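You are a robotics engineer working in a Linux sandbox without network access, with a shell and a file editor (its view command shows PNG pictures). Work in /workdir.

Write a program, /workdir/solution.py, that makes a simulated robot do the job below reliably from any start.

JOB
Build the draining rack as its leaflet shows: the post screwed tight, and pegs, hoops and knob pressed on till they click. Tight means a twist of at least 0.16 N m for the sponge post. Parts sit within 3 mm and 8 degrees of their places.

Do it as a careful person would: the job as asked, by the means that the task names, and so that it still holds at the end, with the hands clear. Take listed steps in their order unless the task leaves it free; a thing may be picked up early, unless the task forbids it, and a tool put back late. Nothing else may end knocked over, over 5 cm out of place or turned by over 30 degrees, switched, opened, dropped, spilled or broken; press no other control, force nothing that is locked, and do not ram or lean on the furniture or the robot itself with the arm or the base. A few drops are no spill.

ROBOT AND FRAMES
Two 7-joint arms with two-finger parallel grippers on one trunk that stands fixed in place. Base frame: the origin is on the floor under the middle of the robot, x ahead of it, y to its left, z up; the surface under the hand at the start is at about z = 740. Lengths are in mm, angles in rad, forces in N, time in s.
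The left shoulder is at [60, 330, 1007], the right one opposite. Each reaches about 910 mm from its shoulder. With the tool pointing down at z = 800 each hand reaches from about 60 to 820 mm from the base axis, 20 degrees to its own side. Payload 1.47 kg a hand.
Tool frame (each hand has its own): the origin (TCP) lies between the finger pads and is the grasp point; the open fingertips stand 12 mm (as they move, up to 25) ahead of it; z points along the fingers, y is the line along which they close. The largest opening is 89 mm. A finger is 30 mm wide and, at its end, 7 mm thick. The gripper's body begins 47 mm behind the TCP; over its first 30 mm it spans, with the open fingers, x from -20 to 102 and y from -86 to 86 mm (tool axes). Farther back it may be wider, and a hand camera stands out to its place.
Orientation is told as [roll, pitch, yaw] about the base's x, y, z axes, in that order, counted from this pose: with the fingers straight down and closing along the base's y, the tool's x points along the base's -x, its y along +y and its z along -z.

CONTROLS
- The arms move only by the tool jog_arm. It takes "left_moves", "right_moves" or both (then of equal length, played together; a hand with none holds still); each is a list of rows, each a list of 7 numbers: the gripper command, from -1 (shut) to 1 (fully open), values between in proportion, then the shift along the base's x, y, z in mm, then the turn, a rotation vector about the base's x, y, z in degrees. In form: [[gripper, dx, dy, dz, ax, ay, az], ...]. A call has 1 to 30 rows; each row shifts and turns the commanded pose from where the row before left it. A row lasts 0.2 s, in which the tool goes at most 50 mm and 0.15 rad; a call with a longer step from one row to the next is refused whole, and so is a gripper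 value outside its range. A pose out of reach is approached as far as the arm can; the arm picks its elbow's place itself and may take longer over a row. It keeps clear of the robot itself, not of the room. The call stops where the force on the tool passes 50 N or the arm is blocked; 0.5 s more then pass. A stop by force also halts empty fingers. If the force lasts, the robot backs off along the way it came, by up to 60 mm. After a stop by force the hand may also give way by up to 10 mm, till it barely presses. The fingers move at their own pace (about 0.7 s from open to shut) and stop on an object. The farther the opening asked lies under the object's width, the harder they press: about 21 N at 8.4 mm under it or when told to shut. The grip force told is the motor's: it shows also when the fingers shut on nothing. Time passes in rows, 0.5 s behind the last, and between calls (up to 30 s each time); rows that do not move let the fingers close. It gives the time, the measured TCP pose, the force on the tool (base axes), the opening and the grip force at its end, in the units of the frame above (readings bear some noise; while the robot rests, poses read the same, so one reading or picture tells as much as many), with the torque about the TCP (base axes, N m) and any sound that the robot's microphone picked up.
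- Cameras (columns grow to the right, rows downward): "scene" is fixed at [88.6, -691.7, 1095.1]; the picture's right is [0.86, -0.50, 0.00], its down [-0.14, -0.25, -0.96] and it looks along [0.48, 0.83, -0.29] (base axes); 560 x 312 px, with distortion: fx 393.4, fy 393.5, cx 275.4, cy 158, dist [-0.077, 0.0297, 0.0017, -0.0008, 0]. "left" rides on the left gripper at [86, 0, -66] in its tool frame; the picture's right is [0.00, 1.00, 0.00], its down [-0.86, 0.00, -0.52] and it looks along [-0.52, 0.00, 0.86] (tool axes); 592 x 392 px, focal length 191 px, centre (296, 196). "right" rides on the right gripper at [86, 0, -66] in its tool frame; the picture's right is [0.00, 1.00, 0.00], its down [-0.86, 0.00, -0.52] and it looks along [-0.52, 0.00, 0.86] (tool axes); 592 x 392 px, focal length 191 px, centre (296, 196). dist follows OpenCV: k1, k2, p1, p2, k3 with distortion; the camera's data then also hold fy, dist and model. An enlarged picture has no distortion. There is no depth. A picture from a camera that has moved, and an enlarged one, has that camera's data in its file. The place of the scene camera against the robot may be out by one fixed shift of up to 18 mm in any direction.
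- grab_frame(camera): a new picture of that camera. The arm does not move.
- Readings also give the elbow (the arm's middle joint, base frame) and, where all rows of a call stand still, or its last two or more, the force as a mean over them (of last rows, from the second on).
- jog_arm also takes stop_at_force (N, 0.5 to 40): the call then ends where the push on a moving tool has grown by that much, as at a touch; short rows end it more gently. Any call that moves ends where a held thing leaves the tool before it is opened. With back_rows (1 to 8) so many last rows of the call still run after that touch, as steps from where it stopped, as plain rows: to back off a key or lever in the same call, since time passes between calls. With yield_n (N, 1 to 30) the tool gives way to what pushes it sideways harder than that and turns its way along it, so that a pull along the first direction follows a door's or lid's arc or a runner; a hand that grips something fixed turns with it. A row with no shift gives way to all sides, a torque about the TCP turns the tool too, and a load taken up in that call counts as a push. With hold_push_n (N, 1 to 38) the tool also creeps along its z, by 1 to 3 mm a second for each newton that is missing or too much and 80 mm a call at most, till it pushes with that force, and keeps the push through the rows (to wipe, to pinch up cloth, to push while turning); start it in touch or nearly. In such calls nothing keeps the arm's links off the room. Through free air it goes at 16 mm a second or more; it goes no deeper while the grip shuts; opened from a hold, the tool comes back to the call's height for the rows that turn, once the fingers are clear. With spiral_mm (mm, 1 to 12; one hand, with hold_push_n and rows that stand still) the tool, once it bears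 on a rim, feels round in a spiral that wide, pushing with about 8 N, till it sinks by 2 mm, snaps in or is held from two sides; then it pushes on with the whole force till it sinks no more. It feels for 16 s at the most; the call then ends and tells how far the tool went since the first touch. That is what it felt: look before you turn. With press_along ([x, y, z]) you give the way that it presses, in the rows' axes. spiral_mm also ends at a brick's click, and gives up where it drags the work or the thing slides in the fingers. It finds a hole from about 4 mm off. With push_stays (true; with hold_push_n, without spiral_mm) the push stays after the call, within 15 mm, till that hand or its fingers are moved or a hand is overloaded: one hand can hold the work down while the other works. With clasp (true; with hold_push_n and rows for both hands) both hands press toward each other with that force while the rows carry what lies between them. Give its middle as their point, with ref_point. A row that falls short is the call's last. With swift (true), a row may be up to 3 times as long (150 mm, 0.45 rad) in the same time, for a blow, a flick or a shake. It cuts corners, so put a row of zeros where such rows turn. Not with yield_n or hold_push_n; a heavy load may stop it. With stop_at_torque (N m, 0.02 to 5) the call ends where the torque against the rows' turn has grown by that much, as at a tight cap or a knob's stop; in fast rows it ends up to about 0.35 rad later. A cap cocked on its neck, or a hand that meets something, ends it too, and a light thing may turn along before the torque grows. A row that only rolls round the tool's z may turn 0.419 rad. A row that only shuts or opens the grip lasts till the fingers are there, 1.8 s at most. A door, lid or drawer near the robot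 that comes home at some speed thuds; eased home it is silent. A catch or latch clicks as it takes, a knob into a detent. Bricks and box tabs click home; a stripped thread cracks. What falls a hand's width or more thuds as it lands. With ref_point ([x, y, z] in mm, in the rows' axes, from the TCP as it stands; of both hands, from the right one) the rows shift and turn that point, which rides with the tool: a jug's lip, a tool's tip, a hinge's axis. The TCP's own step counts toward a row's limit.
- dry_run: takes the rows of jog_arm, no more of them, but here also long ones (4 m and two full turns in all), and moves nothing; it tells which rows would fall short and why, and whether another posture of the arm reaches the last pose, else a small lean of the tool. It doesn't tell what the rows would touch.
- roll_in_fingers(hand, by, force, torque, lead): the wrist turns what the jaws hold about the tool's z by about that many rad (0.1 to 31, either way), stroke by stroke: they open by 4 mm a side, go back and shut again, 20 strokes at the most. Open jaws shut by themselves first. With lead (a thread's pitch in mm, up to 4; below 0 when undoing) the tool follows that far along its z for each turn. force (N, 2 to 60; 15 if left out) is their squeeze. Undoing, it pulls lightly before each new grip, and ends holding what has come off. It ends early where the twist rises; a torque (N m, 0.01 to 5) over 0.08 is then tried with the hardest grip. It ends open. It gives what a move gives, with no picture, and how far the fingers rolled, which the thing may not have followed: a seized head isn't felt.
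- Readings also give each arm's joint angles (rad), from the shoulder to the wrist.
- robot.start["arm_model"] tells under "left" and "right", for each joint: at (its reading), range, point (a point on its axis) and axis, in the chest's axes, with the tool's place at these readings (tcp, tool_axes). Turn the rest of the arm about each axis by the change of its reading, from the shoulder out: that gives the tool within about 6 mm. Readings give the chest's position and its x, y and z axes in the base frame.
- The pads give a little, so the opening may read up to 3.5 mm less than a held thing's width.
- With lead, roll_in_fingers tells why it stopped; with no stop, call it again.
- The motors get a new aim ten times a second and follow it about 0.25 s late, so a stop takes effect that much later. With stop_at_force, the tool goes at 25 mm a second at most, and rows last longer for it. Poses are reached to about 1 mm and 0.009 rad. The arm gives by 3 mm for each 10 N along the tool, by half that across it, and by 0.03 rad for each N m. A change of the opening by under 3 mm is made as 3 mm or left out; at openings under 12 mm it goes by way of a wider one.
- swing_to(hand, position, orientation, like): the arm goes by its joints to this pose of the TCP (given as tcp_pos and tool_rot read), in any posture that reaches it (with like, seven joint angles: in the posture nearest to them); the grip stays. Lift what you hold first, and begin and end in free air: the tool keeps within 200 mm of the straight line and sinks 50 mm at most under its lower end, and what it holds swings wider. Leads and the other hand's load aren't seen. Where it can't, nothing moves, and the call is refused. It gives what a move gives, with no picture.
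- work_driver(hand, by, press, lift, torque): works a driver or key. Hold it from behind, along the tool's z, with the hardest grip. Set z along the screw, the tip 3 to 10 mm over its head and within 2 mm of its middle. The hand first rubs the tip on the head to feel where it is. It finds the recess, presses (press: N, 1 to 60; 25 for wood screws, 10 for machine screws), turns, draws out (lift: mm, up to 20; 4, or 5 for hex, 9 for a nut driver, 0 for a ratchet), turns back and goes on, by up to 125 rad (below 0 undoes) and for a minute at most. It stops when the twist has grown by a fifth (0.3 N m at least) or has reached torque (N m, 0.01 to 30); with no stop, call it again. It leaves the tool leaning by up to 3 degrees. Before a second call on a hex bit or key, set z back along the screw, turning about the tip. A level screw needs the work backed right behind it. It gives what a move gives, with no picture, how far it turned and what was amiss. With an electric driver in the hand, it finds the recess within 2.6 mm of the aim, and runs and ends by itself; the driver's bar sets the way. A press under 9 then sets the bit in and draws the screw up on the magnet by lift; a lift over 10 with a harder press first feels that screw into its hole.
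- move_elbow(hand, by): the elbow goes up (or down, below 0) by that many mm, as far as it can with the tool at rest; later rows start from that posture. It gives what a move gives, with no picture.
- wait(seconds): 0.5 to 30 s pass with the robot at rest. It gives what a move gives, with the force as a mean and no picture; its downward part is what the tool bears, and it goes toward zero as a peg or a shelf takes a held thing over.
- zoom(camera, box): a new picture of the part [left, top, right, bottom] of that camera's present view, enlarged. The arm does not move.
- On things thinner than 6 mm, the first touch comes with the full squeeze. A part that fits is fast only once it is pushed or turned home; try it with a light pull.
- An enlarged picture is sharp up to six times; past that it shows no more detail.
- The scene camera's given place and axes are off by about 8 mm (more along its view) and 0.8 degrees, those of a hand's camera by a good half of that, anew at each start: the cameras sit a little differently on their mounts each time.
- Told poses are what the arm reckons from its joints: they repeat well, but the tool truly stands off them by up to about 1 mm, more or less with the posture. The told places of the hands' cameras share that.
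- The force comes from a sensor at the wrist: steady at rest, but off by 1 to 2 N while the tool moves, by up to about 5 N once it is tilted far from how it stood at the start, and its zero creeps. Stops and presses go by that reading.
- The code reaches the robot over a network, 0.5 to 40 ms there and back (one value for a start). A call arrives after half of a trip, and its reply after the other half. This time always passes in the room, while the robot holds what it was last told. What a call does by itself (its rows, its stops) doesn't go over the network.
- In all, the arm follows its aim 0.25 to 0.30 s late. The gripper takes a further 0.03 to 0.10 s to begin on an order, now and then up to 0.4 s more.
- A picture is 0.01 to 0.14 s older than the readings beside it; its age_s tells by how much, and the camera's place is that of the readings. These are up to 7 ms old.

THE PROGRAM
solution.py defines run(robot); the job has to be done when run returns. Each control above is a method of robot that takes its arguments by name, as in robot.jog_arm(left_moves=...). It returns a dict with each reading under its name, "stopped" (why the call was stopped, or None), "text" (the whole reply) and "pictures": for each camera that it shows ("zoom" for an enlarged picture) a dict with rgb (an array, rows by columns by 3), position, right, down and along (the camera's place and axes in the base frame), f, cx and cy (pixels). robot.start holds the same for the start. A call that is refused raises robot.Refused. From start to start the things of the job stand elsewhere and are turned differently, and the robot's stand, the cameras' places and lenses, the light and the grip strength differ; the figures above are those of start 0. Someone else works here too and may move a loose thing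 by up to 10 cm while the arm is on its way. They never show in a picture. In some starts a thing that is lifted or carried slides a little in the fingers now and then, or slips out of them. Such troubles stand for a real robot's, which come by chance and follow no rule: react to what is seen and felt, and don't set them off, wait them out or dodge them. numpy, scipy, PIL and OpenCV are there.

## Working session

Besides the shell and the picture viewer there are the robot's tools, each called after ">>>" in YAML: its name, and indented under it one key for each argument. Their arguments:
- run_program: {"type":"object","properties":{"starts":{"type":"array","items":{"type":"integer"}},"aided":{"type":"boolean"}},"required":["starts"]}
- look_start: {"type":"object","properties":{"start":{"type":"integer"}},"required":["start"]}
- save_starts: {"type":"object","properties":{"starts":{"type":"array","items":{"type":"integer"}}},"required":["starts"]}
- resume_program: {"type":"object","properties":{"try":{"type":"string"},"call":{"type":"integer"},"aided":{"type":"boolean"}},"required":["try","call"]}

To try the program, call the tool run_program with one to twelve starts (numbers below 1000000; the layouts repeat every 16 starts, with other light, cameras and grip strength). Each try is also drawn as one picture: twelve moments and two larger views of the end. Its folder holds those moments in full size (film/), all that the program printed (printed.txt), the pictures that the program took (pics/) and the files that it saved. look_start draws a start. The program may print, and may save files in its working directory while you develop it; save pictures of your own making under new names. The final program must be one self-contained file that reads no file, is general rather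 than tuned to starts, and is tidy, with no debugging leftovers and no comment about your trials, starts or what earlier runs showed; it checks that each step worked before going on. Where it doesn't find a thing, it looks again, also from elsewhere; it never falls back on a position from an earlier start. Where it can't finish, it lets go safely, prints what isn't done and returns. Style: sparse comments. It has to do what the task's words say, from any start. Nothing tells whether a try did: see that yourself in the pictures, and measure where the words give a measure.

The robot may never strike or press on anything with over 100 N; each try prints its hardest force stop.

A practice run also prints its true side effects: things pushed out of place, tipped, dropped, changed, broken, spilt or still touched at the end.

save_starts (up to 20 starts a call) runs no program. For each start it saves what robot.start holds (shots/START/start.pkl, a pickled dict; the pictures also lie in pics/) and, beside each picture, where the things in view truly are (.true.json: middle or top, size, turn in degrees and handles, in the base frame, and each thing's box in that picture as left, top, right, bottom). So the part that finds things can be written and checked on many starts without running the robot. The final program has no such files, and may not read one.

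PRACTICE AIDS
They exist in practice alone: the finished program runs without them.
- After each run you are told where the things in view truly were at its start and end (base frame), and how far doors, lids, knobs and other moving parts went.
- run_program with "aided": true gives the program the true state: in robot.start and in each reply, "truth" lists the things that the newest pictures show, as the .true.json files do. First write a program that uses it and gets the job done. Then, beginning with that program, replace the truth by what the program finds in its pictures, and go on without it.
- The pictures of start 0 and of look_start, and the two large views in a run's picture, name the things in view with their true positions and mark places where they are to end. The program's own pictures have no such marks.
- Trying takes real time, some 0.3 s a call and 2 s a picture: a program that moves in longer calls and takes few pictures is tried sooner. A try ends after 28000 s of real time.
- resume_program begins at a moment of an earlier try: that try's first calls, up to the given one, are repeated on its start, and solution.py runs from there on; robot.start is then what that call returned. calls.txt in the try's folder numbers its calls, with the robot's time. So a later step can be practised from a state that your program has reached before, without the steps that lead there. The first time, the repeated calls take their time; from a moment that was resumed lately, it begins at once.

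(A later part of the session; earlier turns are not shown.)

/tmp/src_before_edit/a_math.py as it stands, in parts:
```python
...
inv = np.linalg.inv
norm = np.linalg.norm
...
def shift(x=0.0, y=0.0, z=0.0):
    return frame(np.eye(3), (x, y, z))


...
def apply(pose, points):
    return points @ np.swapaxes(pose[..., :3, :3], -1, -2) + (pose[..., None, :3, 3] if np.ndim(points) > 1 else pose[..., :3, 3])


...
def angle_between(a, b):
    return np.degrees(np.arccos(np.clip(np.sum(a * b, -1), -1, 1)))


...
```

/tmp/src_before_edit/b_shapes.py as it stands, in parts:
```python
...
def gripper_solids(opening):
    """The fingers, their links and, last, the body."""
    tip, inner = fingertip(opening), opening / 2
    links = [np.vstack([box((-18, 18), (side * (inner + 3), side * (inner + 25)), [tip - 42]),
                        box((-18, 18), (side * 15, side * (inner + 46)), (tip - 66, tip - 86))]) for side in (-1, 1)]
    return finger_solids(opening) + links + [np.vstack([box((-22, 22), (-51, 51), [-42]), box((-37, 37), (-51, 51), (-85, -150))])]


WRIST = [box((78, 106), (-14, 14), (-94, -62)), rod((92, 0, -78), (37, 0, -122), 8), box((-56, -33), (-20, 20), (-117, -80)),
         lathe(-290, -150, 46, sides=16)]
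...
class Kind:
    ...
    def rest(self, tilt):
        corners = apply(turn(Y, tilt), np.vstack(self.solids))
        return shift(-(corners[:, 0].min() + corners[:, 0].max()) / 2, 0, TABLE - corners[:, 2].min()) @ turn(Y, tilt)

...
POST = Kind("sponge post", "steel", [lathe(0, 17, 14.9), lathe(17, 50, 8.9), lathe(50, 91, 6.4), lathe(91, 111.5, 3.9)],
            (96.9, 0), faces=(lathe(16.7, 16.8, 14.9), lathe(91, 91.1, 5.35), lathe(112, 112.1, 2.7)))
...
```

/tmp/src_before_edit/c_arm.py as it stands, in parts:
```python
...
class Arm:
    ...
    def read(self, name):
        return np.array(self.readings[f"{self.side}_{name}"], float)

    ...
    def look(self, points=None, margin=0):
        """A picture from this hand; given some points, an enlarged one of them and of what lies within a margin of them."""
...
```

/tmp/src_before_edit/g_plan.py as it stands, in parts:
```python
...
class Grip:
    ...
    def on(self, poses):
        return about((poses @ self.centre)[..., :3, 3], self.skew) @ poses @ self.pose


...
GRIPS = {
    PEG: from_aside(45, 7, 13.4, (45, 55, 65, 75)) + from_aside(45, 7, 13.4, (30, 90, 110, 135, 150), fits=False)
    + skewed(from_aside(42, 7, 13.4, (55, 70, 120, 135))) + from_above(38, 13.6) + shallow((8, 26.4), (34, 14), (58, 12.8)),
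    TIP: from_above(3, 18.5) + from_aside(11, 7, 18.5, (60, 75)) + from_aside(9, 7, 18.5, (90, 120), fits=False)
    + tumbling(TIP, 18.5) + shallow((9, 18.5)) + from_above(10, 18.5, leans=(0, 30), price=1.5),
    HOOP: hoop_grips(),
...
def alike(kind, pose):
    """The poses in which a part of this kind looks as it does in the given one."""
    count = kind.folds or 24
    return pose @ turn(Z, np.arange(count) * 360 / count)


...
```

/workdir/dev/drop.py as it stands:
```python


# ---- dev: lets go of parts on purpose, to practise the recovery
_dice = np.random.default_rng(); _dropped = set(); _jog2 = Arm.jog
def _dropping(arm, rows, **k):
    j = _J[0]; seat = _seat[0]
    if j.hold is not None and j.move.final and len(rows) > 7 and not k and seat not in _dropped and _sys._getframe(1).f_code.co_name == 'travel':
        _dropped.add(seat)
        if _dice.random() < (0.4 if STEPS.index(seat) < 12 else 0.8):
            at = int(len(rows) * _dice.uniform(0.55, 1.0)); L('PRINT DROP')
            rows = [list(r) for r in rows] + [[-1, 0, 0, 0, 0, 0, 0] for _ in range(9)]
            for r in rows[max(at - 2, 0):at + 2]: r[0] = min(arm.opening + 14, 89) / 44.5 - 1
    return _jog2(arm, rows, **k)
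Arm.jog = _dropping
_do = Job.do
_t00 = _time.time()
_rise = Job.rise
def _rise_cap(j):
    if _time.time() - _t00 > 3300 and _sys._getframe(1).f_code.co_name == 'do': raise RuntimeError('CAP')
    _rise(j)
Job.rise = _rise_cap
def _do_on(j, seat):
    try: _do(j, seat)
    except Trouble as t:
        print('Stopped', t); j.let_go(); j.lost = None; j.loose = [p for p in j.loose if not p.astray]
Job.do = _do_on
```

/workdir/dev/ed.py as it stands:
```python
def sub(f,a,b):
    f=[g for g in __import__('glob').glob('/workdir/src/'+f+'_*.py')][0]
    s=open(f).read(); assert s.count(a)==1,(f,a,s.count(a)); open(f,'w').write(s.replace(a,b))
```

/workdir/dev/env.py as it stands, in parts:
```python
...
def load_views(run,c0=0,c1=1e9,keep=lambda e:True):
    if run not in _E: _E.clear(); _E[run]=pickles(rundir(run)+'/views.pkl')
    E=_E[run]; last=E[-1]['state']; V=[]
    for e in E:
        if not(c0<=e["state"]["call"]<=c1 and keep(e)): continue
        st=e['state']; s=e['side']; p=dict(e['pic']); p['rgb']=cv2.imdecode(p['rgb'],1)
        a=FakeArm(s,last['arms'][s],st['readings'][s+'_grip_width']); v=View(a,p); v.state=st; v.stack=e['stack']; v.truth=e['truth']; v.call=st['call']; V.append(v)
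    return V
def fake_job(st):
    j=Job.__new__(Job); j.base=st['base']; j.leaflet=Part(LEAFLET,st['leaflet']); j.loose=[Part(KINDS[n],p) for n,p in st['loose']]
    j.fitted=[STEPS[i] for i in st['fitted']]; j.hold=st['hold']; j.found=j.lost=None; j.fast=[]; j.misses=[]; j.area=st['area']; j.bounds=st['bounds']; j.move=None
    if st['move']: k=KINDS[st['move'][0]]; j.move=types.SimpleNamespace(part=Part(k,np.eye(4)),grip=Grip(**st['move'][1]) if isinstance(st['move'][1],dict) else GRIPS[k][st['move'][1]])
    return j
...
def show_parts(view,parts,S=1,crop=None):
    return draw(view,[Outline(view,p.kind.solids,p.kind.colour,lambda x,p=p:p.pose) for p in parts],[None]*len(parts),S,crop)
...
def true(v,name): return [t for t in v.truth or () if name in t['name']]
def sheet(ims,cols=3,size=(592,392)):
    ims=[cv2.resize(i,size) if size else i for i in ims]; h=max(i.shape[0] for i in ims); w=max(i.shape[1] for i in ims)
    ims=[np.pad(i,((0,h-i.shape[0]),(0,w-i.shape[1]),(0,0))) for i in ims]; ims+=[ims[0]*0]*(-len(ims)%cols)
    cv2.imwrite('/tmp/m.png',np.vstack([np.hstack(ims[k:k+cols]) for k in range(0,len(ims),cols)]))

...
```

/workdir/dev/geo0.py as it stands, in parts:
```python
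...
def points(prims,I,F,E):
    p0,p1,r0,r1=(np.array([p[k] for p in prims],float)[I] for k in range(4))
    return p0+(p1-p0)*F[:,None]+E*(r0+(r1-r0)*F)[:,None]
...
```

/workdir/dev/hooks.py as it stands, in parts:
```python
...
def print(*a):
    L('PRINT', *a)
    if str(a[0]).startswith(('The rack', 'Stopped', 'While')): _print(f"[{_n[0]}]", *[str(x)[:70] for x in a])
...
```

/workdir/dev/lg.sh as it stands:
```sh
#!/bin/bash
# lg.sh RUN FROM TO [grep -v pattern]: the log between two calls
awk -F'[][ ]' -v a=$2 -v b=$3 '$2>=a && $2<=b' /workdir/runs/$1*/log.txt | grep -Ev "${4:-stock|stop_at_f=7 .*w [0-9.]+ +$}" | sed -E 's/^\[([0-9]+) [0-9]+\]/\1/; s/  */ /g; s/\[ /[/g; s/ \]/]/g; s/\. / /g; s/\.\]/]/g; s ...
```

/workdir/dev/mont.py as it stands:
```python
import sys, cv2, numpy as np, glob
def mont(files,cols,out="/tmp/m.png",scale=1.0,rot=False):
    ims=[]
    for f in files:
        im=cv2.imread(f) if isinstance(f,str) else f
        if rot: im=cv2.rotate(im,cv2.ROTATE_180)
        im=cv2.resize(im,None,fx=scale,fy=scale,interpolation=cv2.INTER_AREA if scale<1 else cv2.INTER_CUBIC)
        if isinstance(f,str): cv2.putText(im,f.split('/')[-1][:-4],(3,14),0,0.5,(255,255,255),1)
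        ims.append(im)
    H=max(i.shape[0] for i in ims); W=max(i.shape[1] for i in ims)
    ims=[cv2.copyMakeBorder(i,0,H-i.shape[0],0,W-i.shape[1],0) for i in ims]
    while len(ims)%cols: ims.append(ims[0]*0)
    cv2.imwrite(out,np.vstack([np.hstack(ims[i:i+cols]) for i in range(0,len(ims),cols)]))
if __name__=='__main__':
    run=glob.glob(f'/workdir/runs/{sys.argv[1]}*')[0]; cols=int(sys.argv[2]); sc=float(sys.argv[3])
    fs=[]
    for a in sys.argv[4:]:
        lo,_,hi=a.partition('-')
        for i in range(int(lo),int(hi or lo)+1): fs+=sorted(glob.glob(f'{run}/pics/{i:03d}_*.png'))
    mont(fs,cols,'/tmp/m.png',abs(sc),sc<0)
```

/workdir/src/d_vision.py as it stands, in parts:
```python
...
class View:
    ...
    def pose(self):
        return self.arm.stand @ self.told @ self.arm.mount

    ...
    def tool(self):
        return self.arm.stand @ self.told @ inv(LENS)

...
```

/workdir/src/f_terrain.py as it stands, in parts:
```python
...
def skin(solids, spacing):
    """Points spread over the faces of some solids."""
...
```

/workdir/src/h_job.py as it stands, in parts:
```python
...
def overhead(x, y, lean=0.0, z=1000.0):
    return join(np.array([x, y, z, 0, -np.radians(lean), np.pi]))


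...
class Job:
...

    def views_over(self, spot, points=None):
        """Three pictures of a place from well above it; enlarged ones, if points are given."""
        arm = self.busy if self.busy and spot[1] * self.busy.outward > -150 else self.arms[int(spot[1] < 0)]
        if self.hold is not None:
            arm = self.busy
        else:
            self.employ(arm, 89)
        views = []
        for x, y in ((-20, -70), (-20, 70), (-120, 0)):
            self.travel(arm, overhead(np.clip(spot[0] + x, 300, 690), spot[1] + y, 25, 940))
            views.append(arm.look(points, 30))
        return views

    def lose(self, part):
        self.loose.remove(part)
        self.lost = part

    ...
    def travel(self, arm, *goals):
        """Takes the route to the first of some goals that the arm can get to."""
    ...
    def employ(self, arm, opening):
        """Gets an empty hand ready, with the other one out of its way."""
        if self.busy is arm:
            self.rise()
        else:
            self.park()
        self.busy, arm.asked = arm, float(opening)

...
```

```bash
cd /workdir; python3 dev/sm.py 030
```

```text
030_start55 survey | 0@19 l65+. | 1@59 l65+. | 2@99 l45-. | 3@142 l110+> r65+. | 4@201 l30+. | 5@239 l45+. | 6@274 l45+. | 7@307 r45+. | 8@339 l15+. | 9@379 l15+. | 10@416 l30+. | 11@454 l30+. | 12@492 draw l45-s> r0+. tighten | 13@624 r15+. | 14@670 r15+ r15+. | 15@703 r15+. | 16@744 r0+. | 17@774 r30+. !PRINT_The_rack_is_built.
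030_start58 survey | 0@19 r65+. | 1@58 l45-. | 2@100 l65+. NOCLICK T1.8 press | 3@169 r65+. | 4@211 l15+. | 5@244 l15+. | 6@282 l15+. | 7@312 l30+.. | 8@355 l0+. | 9@390 l0+. | 10@429 l15+. | 11@464 l15+. | 12@500 draw r45-> r0+. tighten | 13@620 r15+. | 14@666 r15+ r15+. | 15@699 r15+. | 16@737 r0+. | 17@770 r30+. !PRINT_The_rack_is_built.
030_start59 survey | 0@19 l65+. | 1@58 l65+. | 2@99 l45-. | 3@139 r65+. | 4@181 l15+ !slip F(758,177,9;0) l15+. | 5@243 l15-. | 6@277 l30-. | 7@311 C:None lI l60+.... | 8@391 l0+. | 9@427 l0+. | 10@463 l0+. | 11@498 l15+. | 12@535 draw r65+s> r0+. tighten C:beaker !utlery_beaker_was_in_the_way tighten | 13@724 r15+. | 14@755 r15+ r15+. | 15@796 r15+. | 16@834 r0+. | 17@863 r0+. !PRINT_The_rack_is_built.
030_start63 survey | 0@19 l65+. | 1@57 l45-. | 2@98 l65+. | 3@140 l45-. | 4@179 l15+. | 5@210 l15+. | 6@240 l15+. | 7@274 l30+. | 8@308 l0+ !slip F(647,214,39;10) l0+. | 9@376 l15+. | 10@415 l15+. | 11@454 l30+. | 12@490 draw r140+s> r65+> r0+. tighten C:beaker !utlery_beaker_was_in_the_way survey* F(697,-105,68;10)^ tighten | 13@776 r45+. | 14@822 r15+ r15+. | 15@865 r30+. | 16@902 r0+. | 17@933 r0+ F(557,-319,48;10) r0+. !PRINT_The_rack_is_built.
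```

```bash
cd /workdir; python3 - <<'P'
exec(open('/workdir/dev/ed.py').read())
s=open('src/h_job.py').read()
a=s.index('    def views_over(self'); b=s.index('    def lose(self')
s=s[:a]+'''    def hover(self, spot, x=-20, y=0):
        """Brings a hand to where it sees a place from well above."""
        if self.hold is None:
            self.employ(self.busy if self.busy and spot[1] * self.busy.outward > -150 else self.arms[int(spot[1] < 0)], 89)
        self.travel(self.busy, overhead(np.clip(spot[0] + x, 300, 690), spot[1] + y, 25, 940))
        return self.busy

    def views_over(self, spot, points=None):
        """Three pictures of a place; enlarged ones, if points are given."""
        return [self.hover(spot, x, y).look(points, 30) for x, y in ((-20, -70), (-20, 70), (-120, 0))]

'''+s[b:]
open('src/h_job.py','w').write(s)
sub('h','''        arm = self.busy
        self.travel(arm, shift(z=25) @ arm.pose @ shift(z=-30), arm.pose)
        view''','''        arm, spot = self.busy, (self.base @ seat.pose)[:2, 3]
        if arm and norm(arm.pose[:2, 3] - spot) < 80:
            self.travel(arm, shift(z=25) @ arm.pose @ shift(z=-30), arm.pose)
        else:
            arm = self.hover(spot)
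        view''')
P
W=170 dev/lg.sh 030_start58 118 169 | grep -v grip | head -24; for s in 55 58 59 63; do grep twist runs/030_start$s/log.txt | tail -8 | awk '{printf "%s ", $4}'; echo; done;  ./build.sh dev/hooks.py dev/drop.py
```

```text
119 sight_load q 0.92/0.92 [-0.5 0 0.1] [0 0.1 0]
122 l 10 f2.5 [713 67.9 810.2] F [0.9 0.6 -0.1] w 13.6 row 4: TOUCH 
128 bear 8 [0.7 0.4 12.4 -0.3 0.2] -> [1.6 0.2 7.9 -0.6 -0.2] F [0.8 1.3 1.3] 
128 12.1:3(1.1) 11.2:5(1.8) 8.8:6(1.0) 8.3:8(1.2) 7.8:9(1.4) 7.9:1(1.5)
144 bear 26 [1.6 0.2 7.9 -0.6 -0.2] -> [3.7 1.4 -1.9 -0.2 -0.2] F [-0.5 0.7 1.6] 
144 7.9:4(1.8) 7.8:7(2.5) 7.9:9(1.4) 7.4:12(2.0) 7.2:14(2.2) 7.0:16(1.9) 7.0:18(1.1) 6.3:20(0.8) 6.0:23(1.0) 4.6:23(1.5) 0.8:22(0.9) 98.7:23(0.7) 98.2:25(2.5) 98.1:26(0.9
151 sight_rack q 0.64 n 331 [0 0.3 -0.1 0.1]
151 TILT q 0.58 [0 0 0.1] [1.3 1.2]
151 sits q 0.42 n 116 [0.3 0.4 0.5]
151 press
154 sight_rack q 0.71 n 552 [0.4 0.4 0.4 0]
156 l 8 f2.5 [740.8 70.6 866.3] F [-0.1 0.3 0.2] w 0.0 row 4: TOUCH 
163 l 1 [742.5 69.8 861.7] F [-1.2 0.3 12.4] w 0.0 snap
164 bear 34 [740.8 70.6 866.3] -> [742.1 70.1 861.8] F [0 -0.2 0.6] snap
164 66.3:3(0.1) 66.2:5(0.1) 66.1:8(0.5) 66.0:10(0.4) 65.6:12(0.3) 65.3:14(0.5) 61.7:13(1.0) 61.8:1(0.2)
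169 sight_rack q 0.76 n 541 [-0.3 0.2 -0 0]
169 TILT q 0.75 [-0 -0 0] [0.4 0.4]
169 sits q 0.62 n 101 [0.1 0.4 0]
169 STEP 3 cup peg
169 MOVE cup peg [502.5 239 754] right lean 65+ skew 0 cost 4.1 final
0.010 0.090 0.019 0.194 0.146 0.151 0.231 0.274 
-0.020 0.010 0.000 0.030 -0.010 0.080 0.011 0.268 
0.054 0.033 0.040 0.138 0.175 0.154 0.206 0.295 
-0.045 0.092 0.092 0.113 0.104 0.184 0.192 0.233 
2094 lines
```

>>> run_program:
  starts: [48,49,50,51]
  aided: true

```text
start 48: the program ran to its end; ended at 2215 s after 2234 calls; force stops 0; side effects: none; picture: runs/031_start48/film.png
truly, at the start (base frame, mm): draining rack base middle [637.0, 6.0, 752.0], turned -92.0 degrees; peg tip middle [421.0, 197.0, 750.0], turned 54.0 degrees; peg tip middle [519.0, 69.0, 750.0], turned -105.0 degrees; peg tip middle [498.0, 203.0, 750.0], turned -26.0 degrees; peg tip middle [523.0, 363.0, 750.0], turned -176.0 degrees; cutlery beaker middle [660.0, -231.0, 780.0], turned -94.0 degrees; cutlery divider middle [514.0, -248.0, 788.0], turned -19.0 degrees; sponge dish middle [572.0, -330.0, 747.0], turned 80.0 degrees; brush hanger middle [501.0, -29.0, 747.0], turned -171.0 degrees; plate hoop middle [552.0, 277.0, 779.0], turned -119.0 degrees; plate hoop middle [675.0, 321.0, 779.0], turned -112.0 degrees; plate hoop middle [674.0, 258.0, 779.0], turned -106.0 degrees; plate hoop middle [632.0, 200.0, 779.0], turned -84.0 degrees; cup peg middle [833.0, 269.0, 750.0], turned 43.0 degrees; cup peg middle [427.0, 68.0, 750.0], turned -108.0 degrees; cup peg middle [412.0, 286.0, 750.0], turned -177.0 degrees
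truly, at the end (base frame, mm): draining rack base middle [621.0, 2.0, 752.0], turned -99.0 degrees; peg tip middle [687.0, 62.0, 833.0], turned 16.0 degrees; peg tip middle [695.0, 108.0, 833.0], turned -73.0 degrees; peg tip middle [680.0, 17.0, 833.0], turned -138.0 degrees; peg tip middle [673.0, -29.0, 833.0], turned 144.0 degrees; cutlery beaker middle [660.0, -231.0, 780.0], turned -94.0 degrees; cutlery divider middle [514.0, -248.0, 788.0], turned -19.0 degrees; sponge dish middle [653.0, -100.0, 759.0], turned 154.0 degrees; brush hanger middle [654.0, -98.0, 774.0], turned -96.0 degrees; plate hoop middle [613.0, 121.0, 791.0], turned -99.0 degrees; plate hoop middle [598.0, 20.0, 791.0], turned -99.0 degrees; plate hoop middle [603.0, 54.0, 791.0], turned -99.0 degrees; plate hoop middle [608.0, 87.0, 791.0], turned -99.0 degrees; cup peg middle [673.0, -28.0, 793.0], turned 132.0 degrees; cup peg middle [695.0, 108.0, 793.0], turned 115.0 degrees; cup peg middle [687.0, 63.0, 793.0], turned -105.0 degrees
[900] Stopped the sponge post could not be fitted
[902] While letting go: the right hand did not get through (it fell short)
[1670] Stopped the sponge dish could not be fitted
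[2230] Stopped the brush hanger could not be fitted
[2234] Stopped: CAP. Not done: knob, cutlery beaker, cutlery divider
wall 3321 sim 2215

start 49: the program ran to its end; ended at 931 s after 974 calls; force stops 0; side effects: none; picture: runs/031_start49/film.png
truly, at the start (base frame, mm): draining rack base middle [637.0, -20.0, 752.0], turned -91.0 degrees; peg tip middle [451.0, 313.0, 750.0], turned -16.0 degrees; peg tip middle [410.0, 347.0, 750.0], turned 73.0 degrees; peg tip middle [512.0, 212.0, 750.0], turned -100.0 degrees; peg tip middle [561.0, 153.0, 750.0], turned -41.0 degrees; cutlery beaker middle [505.0, -222.0, 780.0], turned 59.0 degrees; cutlery divider middle [734.0, -273.0, 788.0], turned 74.0 degrees; sponge dish middle [406.0, -268.0, 747.0], turned 86.0 degrees; brush hanger middle [440.0, 36.0, 747.0], turned 83.0 degrees; plate hoop middle [587.0, 361.0, 779.0], turned -104.0 degrees; plate hoop middle [662.0, 282.0, 779.0], turned -84.0 degrees; plate hoop middle [643.0, 232.0, 779.0], turned -91.0 degrees; plate hoop middle [674.0, 162.0, 779.0], turned -104.0 degrees; cup peg middle [768.0, 284.0, 750.0], turned -68.0 degrees; cup peg middle [463.0, 196.0, 750.0], turned -139.0 degrees; cup peg middle [381.0, 250.0, 750.0], turned -141.0 degrees
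truly, at the end (base frame, mm): draining rack base middle [637.0, -21.0, 752.0], turned -91.0 degrees; peg tip middle [696.0, 47.0, 833.0], turned 43.0 degrees; peg tip middle [694.0, 2.0, 833.0], turned 176.0 degrees; peg tip middle [697.0, 94.0, 833.0], turned -103.0 degrees; peg tip middle [693.0, -45.0, 833.0], turned -148.0 degrees; cutlery beaker middle [597.0, -116.0, 792.0], turned 28.0 degrees; cutlery divider middle [597.0, -115.0, 804.0], turned 89.0 degrees; sponge dish middle [684.0, -118.0, 810.0], turned 129.0 degrees; brush hanger middle [684.0, -117.0, 851.0], turned 89.0 degrees; plate hoop middle [611.0, -6.0, 791.0], turned -91.0 degrees; plate hoop middle [612.0, 28.0, 791.0], turned -91.0 degrees; plate hoop middle [613.0, 62.0, 791.0], turned -91.0 degrees; plate hoop middle [614.0, 96.0, 791.0], turned -91.0 degrees; cup peg middle [693.0, -44.0, 793.0], turned -159.0 degrees; cup peg middle [696.0, 94.0, 793.0], turned -156.0 degrees; cup peg middle [695.0, 48.0, 793.0], turned -178.0 degrees
[972] The rack is built.
wall 1488 sim 931

start 50: the program ran to its end; ended at 1294 s after 1280 calls; force stops 0; side effects: none; picture: runs/031_start50/film.png
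truly, at the start (base frame, mm): draining rack base middle [687.0, -112.0, 752.0], turned -87.0 degrees; peg tip middle [548.0, 149.0, 750.0], turned -41.0 degrees; peg tip middle [645.0, 131.0, 750.0], turned 73.0 degrees; peg tip middle [484.0, 94.0, 750.0], turned 40.0 degrees; peg tip middle [591.0, 191.0, 750.0], turned 1.0 degrees; cutlery beaker middle [686.0, -332.0, 780.0], turned -86.0 degrees; cutlery divider middle [819.0, -404.0, 788.0], turned 55.0 degrees; sponge dish middle [560.0, -329.0, 747.0], turned 162.0 degrees; brush hanger middle [473.0, -316.0, 747.0], turned 72.0 degrees; plate hoop middle [785.0, 256.0, 779.0], turned -78.0 degrees; plate hoop middle [689.0, 191.0, 779.0], turned -82.0 degrees; plate hoop middle [735.0, 131.0, 779.0], turned -80.0 degrees; plate hoop middle [647.0, 64.0, 779.0], turned -84.0 degrees; cup peg middle [449.0, 264.0, 750.0], turned 178.0 degrees; cup peg middle [526.0, 5.0, 750.0], turned 176.0 degrees; cup peg middle [534.0, -141.0, 750.0], turned -100.0 degrees
truly, at the end (base frame, mm): draining rack base middle [687.0, -113.0, 752.0], turned -88.0 degrees; peg tip middle [738.0, 5.0, 833.0], turned -98.0 degrees; peg tip middle [744.0, -134.0, 833.0], turned 11.0 degrees; cutlery beaker middle [653.0, -212.0, 792.0], turned -68.0 degrees; cutlery divider middle [653.0, -212.0, 804.0], turned 3.0 degrees; sponge dish middle [741.0, -207.0, 810.0], turned 149.0 degrees; brush hanger middle [741.0, -207.0, 851.0], turned 94.0 degrees; plate hoop middle [660.0, -100.0, 791.0], turned -88.0 degrees; plate hoop middle [656.0, 2.0, 791.0], turned -88.0 degrees; plate hoop middle [657.0, -32.0, 791.0], turned -88.0 degrees; plate hoop middle [658.0, -66.0, 791.0], turned -87.0 degrees; cup peg middle [738.0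, 5.0, 793.0], turned -135.0 degrees; cup peg middle [743.0, -133.0, 793.0], turned 58.0 degrees; cup peg middle [741.0, -87.0, 793.0], turned -107.0 degrees; post knob middle [741.0, -207.0, 864.0], turned -72.0 degrees; sealing ring middle [372.0, -575.0, 744.0], turned -90.0 degrees
[1278] The rack is built.
wall 1969 sim 1294

start 51: the program ran to its end; ended at 2160 s after 2048 calls; force stops 0; side effects: none; picture: runs/031_start51/film.png
truly, at the start (base frame, mm): draining rack base middle [639.0, -87.0, 752.0], turned -89.0 degrees; peg tip middle [531.0, 336.0, 750.0], turned -18.0 degrees; peg tip middle [466.0, -118.0, 750.0], turned 68.0 degrees; peg tip middle [501.0, 247.0, 750.0], turned 106.0 degrees; peg tip middle [501.0, -270.0, 750.0], turned -9.0 degrees; cutlery beaker middle [424.0, -238.0, 780.0], turned -23.0 degrees; cutlery divider middle [796.0, -395.0, 788.0], turned -55.0 degrees; sponge dish middle [391.0, -366.0, 747.0], turned -144.0 degrees; brush hanger middle [476.0, -50.0, 747.0], turned 45.0 degrees; plate hoop middle [692.0, 247.0, 779.0], turned -92.0 degrees; plate hoop middle [691.0, 194.0, 779.0], turned -86.0 degrees; plate hoop middle [598.0, 136.0, 779.0], turned -103.0 degrees; plate hoop middle [662.0, 83.0, 779.0], turned -92.0 degrees; cup peg middle [426.0, 98.0, 750.0], turned -76.0 degrees; cup peg middle [582.0, 210.0, 750.0], turned -87.0 degrees; cup peg middle [368.0, -16.0, 750.0], turned 99.0 degrees
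truly, at the end (base frame, mm): draining rack base middle [516.0, -89.0, 752.0], turned -114.0 degrees; peg tip middle [558.0, -131.0, 832.0], turned -71.0 degrees; peg tip middle [614.0, -6.0, 833.0], turned 45.0 degrees; peg tip middle [576.0, -89.0, 833.0], turned -137.0 degrees; cutlery beaker middle [443.0, -161.0, 792.0], turned -17.0 degrees; cutlery divider middle [427.0, -292.0, 788.0], turned -90.0 degrees; sponge dish middle [522.0, -196.0, 810.0], turned 155.0 degrees; brush hanger middle [523.0, -196.0, 851.0], turned -113.0 degrees; plate hoop middle [498.0, -65.0, 791.0], turned -114.0 degrees; plate hoop middle [539.0, 28.0, 791.0], turned -114.0 degrees; plate hoop middle [525.0, -3.0, 791.0], turned -114.0 degrees; plate hoop middle [512.0, -34.0, 791.0], turned -113.0 degrees; cup peg middle [614.0, -5.0, 793.0], turned -164.0 degrees; cup peg middle [558.0, -132.0, 793.0], turned -176.0 degrees; cup peg middle [595.0, -47.0, 793.0], turned 167.0 degrees; cup peg middle [577.0, -89.0, 793.0], turned -156.0 degrees
[1956] Stopped the knob could not be fitted
[2044] Stopped: CAP. Not done: cutlery divider
wall 3337 sim 2160
```

```bash
cd /workdir; python3 dev/sm.py 031
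```

```text
031_start48 survey | 0@19 l65+ DROP F(540,76,14;2)/ l55+> l0+. | 1@107 r45- E.5 | 2@184 r45- E r65+. T1.6 | 3@236 l55+s> !slip F(825,402,14;-1) l65+ DROP F(706,96,25;-1)^ C:None lI r65+. | 4@360 l15+. | 5@392 l15+ !noshut@402 F(444,270,9;10) l15+. | 6@452 l15+. | 7@483 l30+. | 8@514 l0+. | 9@549 l0+. | 10@585 l0+ DROP F(668,211,39;10) l0+. | 11@650 l0+ DROP F(649,243,39;10) l0+. | 12@716 l45-> r0+ DROP survey F(644,-45,27;-1)^ r140+s> l140+s> !met@829 r140+s> !met@841 l140+s> !met@852 l120+s> !met@861 l140+s> !met@873 l120-s> !met@885 r120+s> !noshut@900 !STOP@900 !nothru@902 | 13@904 r0+. F(684,-92,20;10)^ !notsit@950 r15+. F(680,-93,20;10)^ !notsit@998 r45+. F(676,-96,20;10)^ !notsit@1046 r45+. F(672,-94,20;10)^ !notsit@1094 r15+. F(674,-97,20;10)^ !notsit@1142 r45+. F(670,-94,20;10)^ !notsit@1190 r30+. F(670,-98,23;10)/ !notsit@1238 r15+. F(670,-99,20;10)^ !notsit@1286 r45+. F(668,-98,20;10)^ !notsit@1334 r45+. F(667,-99,20;10)^ !notsit@1382 r45+. F(664,-97,20;10)^ !notsit@1430 r45+. F(660,-100,20;10)^ !notsit@1478 r45+. F(657,-99,20;10)^ !notsit@1526 r15+. F(659,-100,20;10)^ !notsit@1574 r45+. F(655,-100,20;10)^ !notsit@1622 r45+. F(654,-100,20;10)^ !notsit@1670 !STOP@1670 | 14@1672 r0+. F(654,-103,38;10)/ !notsit@1718 r15+ r15+. F(653,-99,39;10)/ !notsit@1768 r0+ DROP F(650,-104,34;10)/ r0+ r0+. F(655,-100,35;10)/ !notsit@1849 r0+. F(650,-104,34;10)/ !notsit@1896 r0+ r0+. F(650,-98,35;10)/ !notsit@1946 r15+ r15+. F(657,-102,34;10)/ !notsit@1996 r0+ r0+. F(654,-98,35;10)/ !notsit@2046 r15+ r30+. F(656,-100,35;10)/ !notsit@2101 r0+ r0+. F(653,-101,35;10)/ !notsit@2151 r0+ r0+. F(654,-101,34;10)/ !notsit@2202 r15+ r15+. !STOP@2230 | 15@2234 !STOP@2234
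031_start49 survey | 0@19 r65+. | 1@59 r65+. T2.7 | 2@102 l125+> l65+ DROP F(652,15,25;-1)^ l125+> l65+. | 3@210 l90+> l65+ DROP F(551,83,15;3)/ l75+. | 4@300 l15+. | 5@333 l15+.. | 6@374 l15+. | 7@408 l15+. | 8@439 l0+. | 9@474 l0+. | 10@509 l0+ DROP F(648,138,39;10) l0+. | 11@577 l45+> l0+. | 12@635 l45-> r0+. tighten | 13@746 l45+. | 14@795 r0+ DROP F(568,-39,22;10)/ r30+ r30+. | 15@869 r15+. | 16@912 r0+. | 17@941 r15+. !PRINT_The_rack_is_built.
031_start50 survey | 0@19 l65+ DROP F(642,-5,26;-1)^ l110+> l65+. | 1@108 l65+ DROP F(610,144,14;-1) l45- E* !nothru@152 l45+. | 2@204 r65+. | 3@246 l125+> l65+. T1.6 | 4@306 l30+. | 5@340 l30+ DROP F(672,84,9;-10) l30+ !noshut@379 F(467,38,9;10) l30+.. | 6@444 r45+. | 7@477 C:hoop r15+> r144+> l60+. | 8@547 l0+. | 9@587 l15+. | 10@624 l15+. | 11@661 l30+. | 12@699 l45-> r0+ DROP survey* F(703,-182,28;-1)^ C:None rI r65+> r0+. tighten | 13@974 r45+. | 14@1005 r15+ r15+. | 15@1041 r15+. | 16@1081 r0+. | 17@1110 r30+ DROP F(623,-308,25;-1) r55+> !met@1149 r55-> !met@1163 r75-> E !nothru@1181 r45-> !noshut@1204 F(478,-94,25;-1) r75-> r0+. !PRINT_The_rack_is_built.
031_start51 survey | 0@19 l65+ DROP F(627,34,26;-1)^ l125+> l65+. | 1@107 l45-. | 2@148 r65+. | 3@189 l110+> l65+. | 4@250 l15+. | 5@284 l15+. | 6@315 r15-. | 7@347 l30+. | 8@383 l0+. | 9@423 l0+. | 10@459 l0+. | 11@495 l15+ DROP F(666,128,39;10) l15+. | 12@561 r65+> E !nothru@575 r65+> r0+ DROP survey F(547,-185,15;2)/ r45+> r0+. tighten | 13@793 r15+ DROP F(554,-264,8;10) r45+. | 14@853 r0+ DROP F(591,-117,19;10)^ r30+. | 15@926 r0+ DROP survey F(709,-214,22;0)^ C:None room draw survey F(654,-220,22;-0)^ C:None room draw survey F(590,-234,22;0)^ C:None room draw survey* F(630,-0,22;-0)^ C:None room survey F(507,-18,22;-0)^ C:None room !noreach@1401 survey F(506,-19,22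;-0)^ C:None room !noreach@1487 survey F(507,-19,22;-0)^ C:None room !noreach@1583 survey F(507,-18,22;-0)^ C:None room !noreach@1678 survey F(506,-18,22;-0)^ C:None room !noreach@1774 survey F(506,-18,22;-0)^ C:None room !noreach@1869 survey F(506,-18,22;-0)^ C:None room !noreach@1956 !STOP@1956 | 16@1956 r0+. | 17@1985 r30+ DROP F(540,-319,25;-1) r55+> !met@2024 r45-> !STOP@2044
```

```bash
cd /workdir; W=190 dev/lg.sh 031_start48 805 903 'sight_rack|grip|DRY' | head -40; cat > /tmp/t.py <<'P'
exec(open('/workdir/dev/env.py').read())
V=[v for v in load_views('031_start48',800,903) if 'sight_part' in v.stack]; ims=[]
for i,v in enumerate(V[:6]):
    j=fake_job(V[min(i+1,len(V)-1)].state); p=[p for p in j.loose if p.kind is POST]; print(v.call,[(t['centre'],t.get('yaw')) for t in true(v,'post') if 'knob' not in t['name']],p and p[0].middle)
    ims.append(show_parts(v,p))
sheet(ims,3)
P
python3 /tmp/t.py
```

```text
814 candidates [('0.58', [759.0, 52.0, 783.0], [-0.0, -10.0, -3.0], 1), ('0.53', [758.0, 131.0, 792.0], [-1.0, 9.0, -3.0], 1), ('0.52', [792.0, -102.0, 845.0], [-0.0, 10.0, -1.0], 1), ('0.51
814 PRINT found sponge post [644.2 -44.8 767.1] [9.8 -1.4 -1.2] True False
814 MOVE sponge post [644.2 -44.8 767.1] right lean 140+ skew 45 cost 11.3 [553.3 226 757.3]
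817 sight_part q 0.63 n 271 [0 0.4 0.3]
819 MOVE sponge post [644.3 -44.3 767.1] left lean 140+ skew 22 cost 10.4 [460 108.7 757.3]
824 sight_part q 0.62 n 263 [1.1 -0.7 0.3]
829 l 3 f7 [624.4 -51.4 786.8] F [0.2 2 0.3] w 42.3 row 3: TOUCH 
829 PRINT sponge post: the fingers met something on the way to the sponge post
831 MOVE sponge post [645.4 -45.1 767.1] right lean 140+ skew 22 cost 10.6 [479.3 173.3 757.3]
836 sight_part q 0.50 n 269 [-0.3 -1.6 -0.7]
841 r 3 f7 [621.6 -50.7 788.2] F [0.7 0.5 -0.1] w 42.3 row 3: TOUCH 
841 PRINT sponge post: the fingers met something on the way to the sponge post
843 MOVE sponge post [645 -46.7 767.1] left lean 140+ skew 45 cost 11.0 [460 108.7 757.3]
848 sight_part q 0.68 n 270 [1.3 0.7 -0.8]
852 l 3 f7 [620.8 -62.8 805.9] F [-0.5 0.6 0.5] w 54.0 row 3: TOUCH 
852 PRINT sponge post: the fingers met something on the way to the sponge post
854 MOVE sponge post [646.2 -46 767.1] left lean 120+ skew 45 cost 11.1 [479.3 173.3 757.3]
857 sight_part q 0.74 n 278 [0.4 0.5 0.1]
861 l 3 f7 [626.2 -53.3 803] F [0.4 1.3 1.4] w 54.0 row 3: TOUCH 
861 PRINT sponge post: the fingers met something on the way to the sponge post
863 MOVE sponge post [646.6 -45.5 767.1] left lean 140+ skew 22 cost 12.3 [479.3 173.3 757.3]
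868 sight_part q 0.63 n 267 [1.3 1.8 2.9]
873 l 3 f7 [626.6 -50.6 784.7] F [0.7 2.9 0.7] w 43.1 row 3: TOUCH 
873 PRINT sponge post: the fingers met something on the way to the sponge post
875 MOVE sponge post [648.4 -44.1 767.1] left lean 120- skew 45 cost 11.4 [556.7 250.7 757.3]
880 sight_part q 0.71 n 245 [0.6 -1.9 -1.4]
885 l 3 f7 [632.4 -48.6 789.2] F [0 0.5 -0.1] w 54.0 row 3: TOUCH 
885 PRINT sponge post: the fingers met something on the way to the sponge post
887 MOVE sponge post [648.7 -45.6 767.1] right lean 120+ skew 45 cost 11.4 [463.3 212 757.3]
890 SWING [0.2 -0.7 -0.6 2.4 -0.4 1.3 -0.3]
893 sight_part q 0.76 n 277 [1 0.2 -1.9]
900 PRINT sponge post: the fingers did not shut on the sponge post
900 PRINT Stopped the sponge post could not be fitted
902 PRINT While letting go: the right hand did not get through (it fell short)
817 [] [644.28 -44.32 767.07]
824 [] [645.42 -45.06 767.07]
836 [] [644.96 -46.71 767.07]
848 [] [646.18 -46.02 767.07]
857 [] [646.62 -45.49 767.07]
868 [] [648.36 -44.15 767.07]
```

View /tmp/m.png

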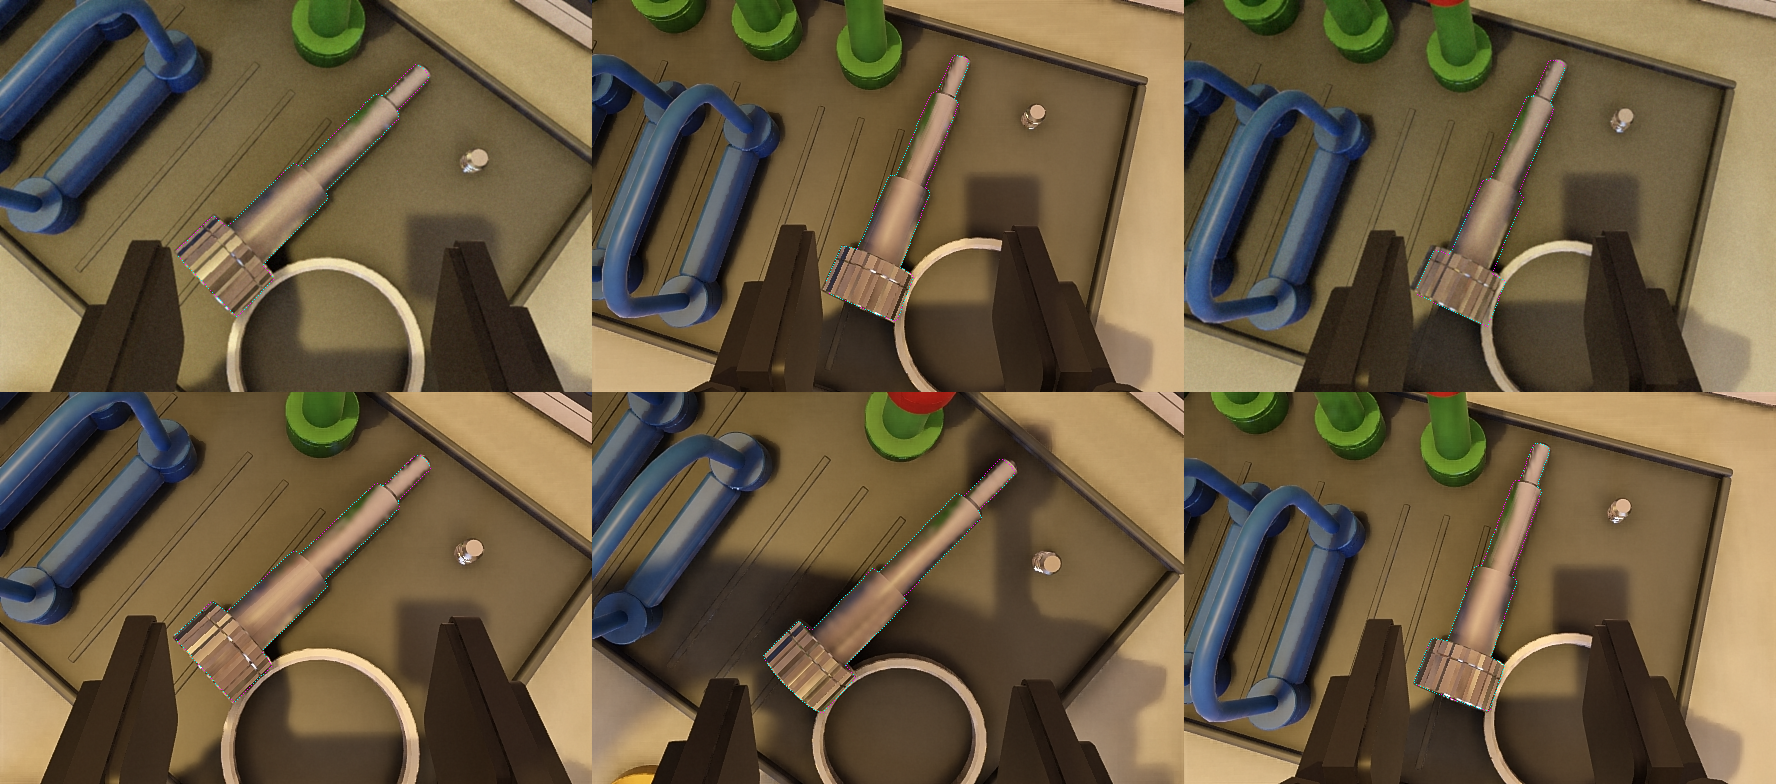

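```bash
cd /workdir; cat > dev/selfhit.py <<'P'
exec(open('/workdir/dev/env.py').read())
def depth(points,solids):
    return max((-(points@ConvexHull(s).equations[:,:3].T+ConvexHull(s).equations[:,3]).max(1)).max() for s in solids)
for kind,grips in GRIPS.items():
    P=skin(kind.solids,1.5); bad=[]
    for k,g in enumerate(grips):
        lean=angle_between(g.pose[:3,2],-Z); hand=gripper_solids(min(g.gap,89))+WRIST
        if g.skew:
            poses=alike(kind,kind.rest(kind.tilts[0])); T=g.on(poses); i=np.argmin(abs(T[:,2,1])+ (T[:,2,2]>0)*9); pose,tool=poses[i],T[i]
        else: pose,tool=np.eye(4),g.pose
        d=max(depth(apply(inv(tool@shift(z=-b))@pose,P),hand) for b in (0,7,15))
        if d>-2: bad.append('%d:%.0f%s/s%d/w%.0f=%.1f'%(k,lean,'+' if g.pose[2,0]>-.01 else '-',g.skew,g.width,d))
    print(kind.name,len(grips),bad)
P
python3 dev/selfhit.py; W=190 dev/lg.sh 031_start50 1130 1250 'sight_rack|DRY' | head -40
```

```text
cup peg 75 ['18:55+/s-45/w13=0.8', '21:55+/s45/w13=0.8', '22:55-/s-45/w13=0.8', '25:55-/s45/w13=0.8', '26:70+/s-45/w13=3.3', '27:70+/s-22/w13=-0.9', '28:70+/s22/w13=-1.0', '29:70+/s45/w13=3.3', '30:70-/s-45/w13=3.3', '31:70-/s-22/w13=-0.9', '32:70-/s22/w13=-1.0', '33:70-/s45/w13=3.3', '34:120+/s-45/w13=1.3', '37:120+/s45/w13=1.3', '38:120-/s-45/w13=1.3', '41:120-/s45/w13=1.3', '42:135+/s-45/w13=3.2', '45:135+/s45/w13=3.2', '46:135-/s-45/w13=3.2', '49:135-/s45/w13=3.2']
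peg tip 28 []
plate hoop 69 ['17:45+/s0/w6=-0.5', '18:45-/s0/w6=-0.5', '39:45+/s0/w6=-0.5', '40:45-/s0/w6=-0.5']
sponge post 67 ['7:90+/s0/w18=-1.5', '8:90-/s0/w18=-1.5', '35:45+/s-45/w18=-1.0', '38:45+/s45/w18=-1.0', '39:45-/s-45/w18=-1.0', '42:45-/s45/w18=-1.0', '43:65+/s-45/w18=3.2', '44:65+/s-22/w18=0.9', '45:65+/s22/w18=0.9', '46:65+/s45/w18=3.2', '47:65-/s-45/w18=3.2', '48:65-/s-22/w18=0.9', '49:65-/s22/w18=0.9', '50:65-/s45/w18=3.2', '51:120+/s-45/w18=2.6', '52:120+/s-22/w18=-1.9', '53:120+/s22/w18=-1.8', '54:120+/s45/w18=2.6', '55:120-/s-45/w18=2.6', '56:120-/s-22/w18=-1.9', '57:120-/s22/w18=-1.8', '58:120-/s45/w18=2.6', '59:140+/s-45/w18=3.3', '60:140+/s-22/w18=1.3', '61:140+/s22/w18=1.3', '62:140+/s45/w18=3.3', '63:140-/s-45/w18=3.3', '64:140-/s-22/w18=1.3', '65:140-/s22/w18=1.3', '66:140-/s45/w18=3.3']
sponge dish 14 []
brush hanger 24 []
knob 15 []
cutlery beaker 17 []
cutlery divider 70 ['30:30+/s0/w16=1.0', '31:30-/s0/w16=1.0', '32:30+/s0/w16=-1.2', '33:30-/s0/w16=-1.2', '40:30+/s0/w16=-1.2', '41:30-/s0/w16=-1.2', '42:45+/s0/w16=2.2', '43:45-/s0/w16=2.2', '44:45+/s0/w16=1.9', '45:45-/s0/w16=1.9', '46:45+/s0/w16=-1.8', '47:45-/s0/w16=-1.8', '50:45+/s0/w16=-1.8', '51:45-/s0/w16=-1.8', '52:45+/s0/w16=1.9', '53:45-/s0/w16=1.9', '54:55+/s0/w16=2.2', '55:55-/s0/w16=2.2', '56:55+/s0/w16=3.3', '57:55-/s0/w16=3.3', '58:55+/s0/w16=-0.3', '59:55-/s0/w16=-0.3', '62:55+/s0/w16=-0.3', '63:55-/s0/w16=-0.3', '64:55+/s0/w16=3.3', '65:55-/s0/w16=3.3']
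1130 candidates [('1.74', [622.0, -310.0, 765.0], [-5.0, -9.0, -1.0], 0), ('1.73', [624.0, -308.0, 765.0], [-5.0, -9.0, -1.0], 0), ('0.99', [620.0, -304.0, 779.0], [2.0, 6.0, 8.0], 1), ('0.8
1139 candidates [('1.81', [623.0, -308.0, 765.0], [-5.0, -9.0, -1.0], 0), ('1.81', [623.0, -308.0, 765.0], [-5.0, -9.0, -1.0], 0), ('1.81', [623.0, -308.0, 765.0], [-5.0, -9.0, -1.0], 0), ('
1139 PRINT found cutlery divider [623.3 -308.2 764.8] [-5.1 -8.6 -1] False False
1141 MOVE cutlery divider [623.3 -308.2 764.8] right lean 55+ skew 0 cost 5.6 [516 -116 740]
1144 sight_part q 0.98 n 232 [0.5 0.5 -0.1]
1149 r 3 f7 [591.8 -355.7 787.2] F [-1 0.9 -0.1] w 29.6 row 3: TOUCH 
1149 PRINT cutlery divider: the fingers met something on the way to the cutlery divider
1155 MOVE cutlery divider [623.8 -307.7 764.8] right lean 55- skew 0 cost 5.8 [516 -116 740]
1158 sight_part q 0.81 n 293 [3.7 1.8 -0.7]
1163 r 3 f7 [594.8 -352.9 786.4] F [-0.8 0.5 -0.1] w 29.2 row 3: TOUCH 
1163 PRINT cutlery divider: the fingers met something on the way to the cutlery divider
1169 MOVE cutlery divider [627.4 -305.8 764.8] right lean 75- skew 0 cost 7.5 [516 -116 740]
1172 sight_part q 0.86 n 301 [3.8 1.6 -2.6]
1178 grip 0 16.0 27.8 [595.3 -349.9 777.6] [-0.7 0.4 0]
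1178 put_down
1180 ELBOW [221 -412.1 1244] [2.5 -0.5 -2.6 2.1 0.2 0.4 -1.3]
1181 PRINT cutlery divider: the right hand did not get through (it would fall short)
1183 set_aside
1183 put_down
1186 sight_load q 0.87/0.87 [-0.5 0 0.5] [0.1 0.3 -0]
1188 r 11 f3 [515.9 -165.3 777.8] F [-0.6 0.9 0.4] w 16.0 row 8: TOUCH 
1189 grip 30 29.6 0.0 [515.9 -165.3 777.7] [-0.5 0.7 -0.1]
1194 MOVE cutlery divider [516 -116 764.8] right lean 45- skew 0 cost 5.7 [516 -206 740]
1197 sight_part q 0.80 n 288 [-0.6 2.8 0.3]
1203 grip 0 0.0 21.7 [515.4 -162.5 779.3] [-1 1 -0.3]
1204 grip 30 28.8 0.0 [515.5 -162.5 779.3] [-1 1.1 -0.5]
1204 PRINT cutlery divider: the fingers did not shut on the cutlery divider
1206 search
1215 candidates [('1.86', [479.0, -94.0, 765.0], [7.0, -7.0, -1.0], 0), ('1.86', [479.0, -94.0, 765.0], [7.0, -7.0, -1.0], 0), ('1.07', [471.0, -91.0, 776.0], [5.0, -5.0, 7.0], 1), ('0.88', 
1224 candidates [('1.80', [478.0, -94.0, 765.0], [7.0, -7.0, -1.0], 0), ('1.80', [479.0, -94.0, 765.0], [7.0, -7.0, -1.0], 0), ('1.80', [478.0, -94.0, 765.0], [7.0, -7.0, -1.0], 0)]
1224 PRINT found cutlery divider [478.5 -93.8 764.8] [7.4 -6.6 -1] False False
1226 MOVE cutlery divider [478.5 -93.8 764.8] right lean 75- skew 0 cost 7.8 [516 -116 740]
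1229 sight_part q 0.84 n 299 [0.2 -0.5 0]
1235 grip 0 16.0 27.8 [521.4 -133.1 777.2] [-0.2 0.7 0]
1235 put_down
1239 sight_load q 0.86/0.86 [-0.2 0.1 0.5] [-0.1 0.3 -0.1]
1241 r 11 f3 [515.3 -137 835.6] F [-1.4 1.5 0.5] w 16.0 row 8: TOUCH 
1242 grip 30 29.6 0.1 [515.3 -137 835.6] [-1.3 1.3 -0.1]
1247 MOVE cutlery divider [516 -116 788.1] right lean 0+ skew 0 cost 2.3 final
1250 sight_part q 0.94 n 215 [-0.2 0.9 -0.7]
```

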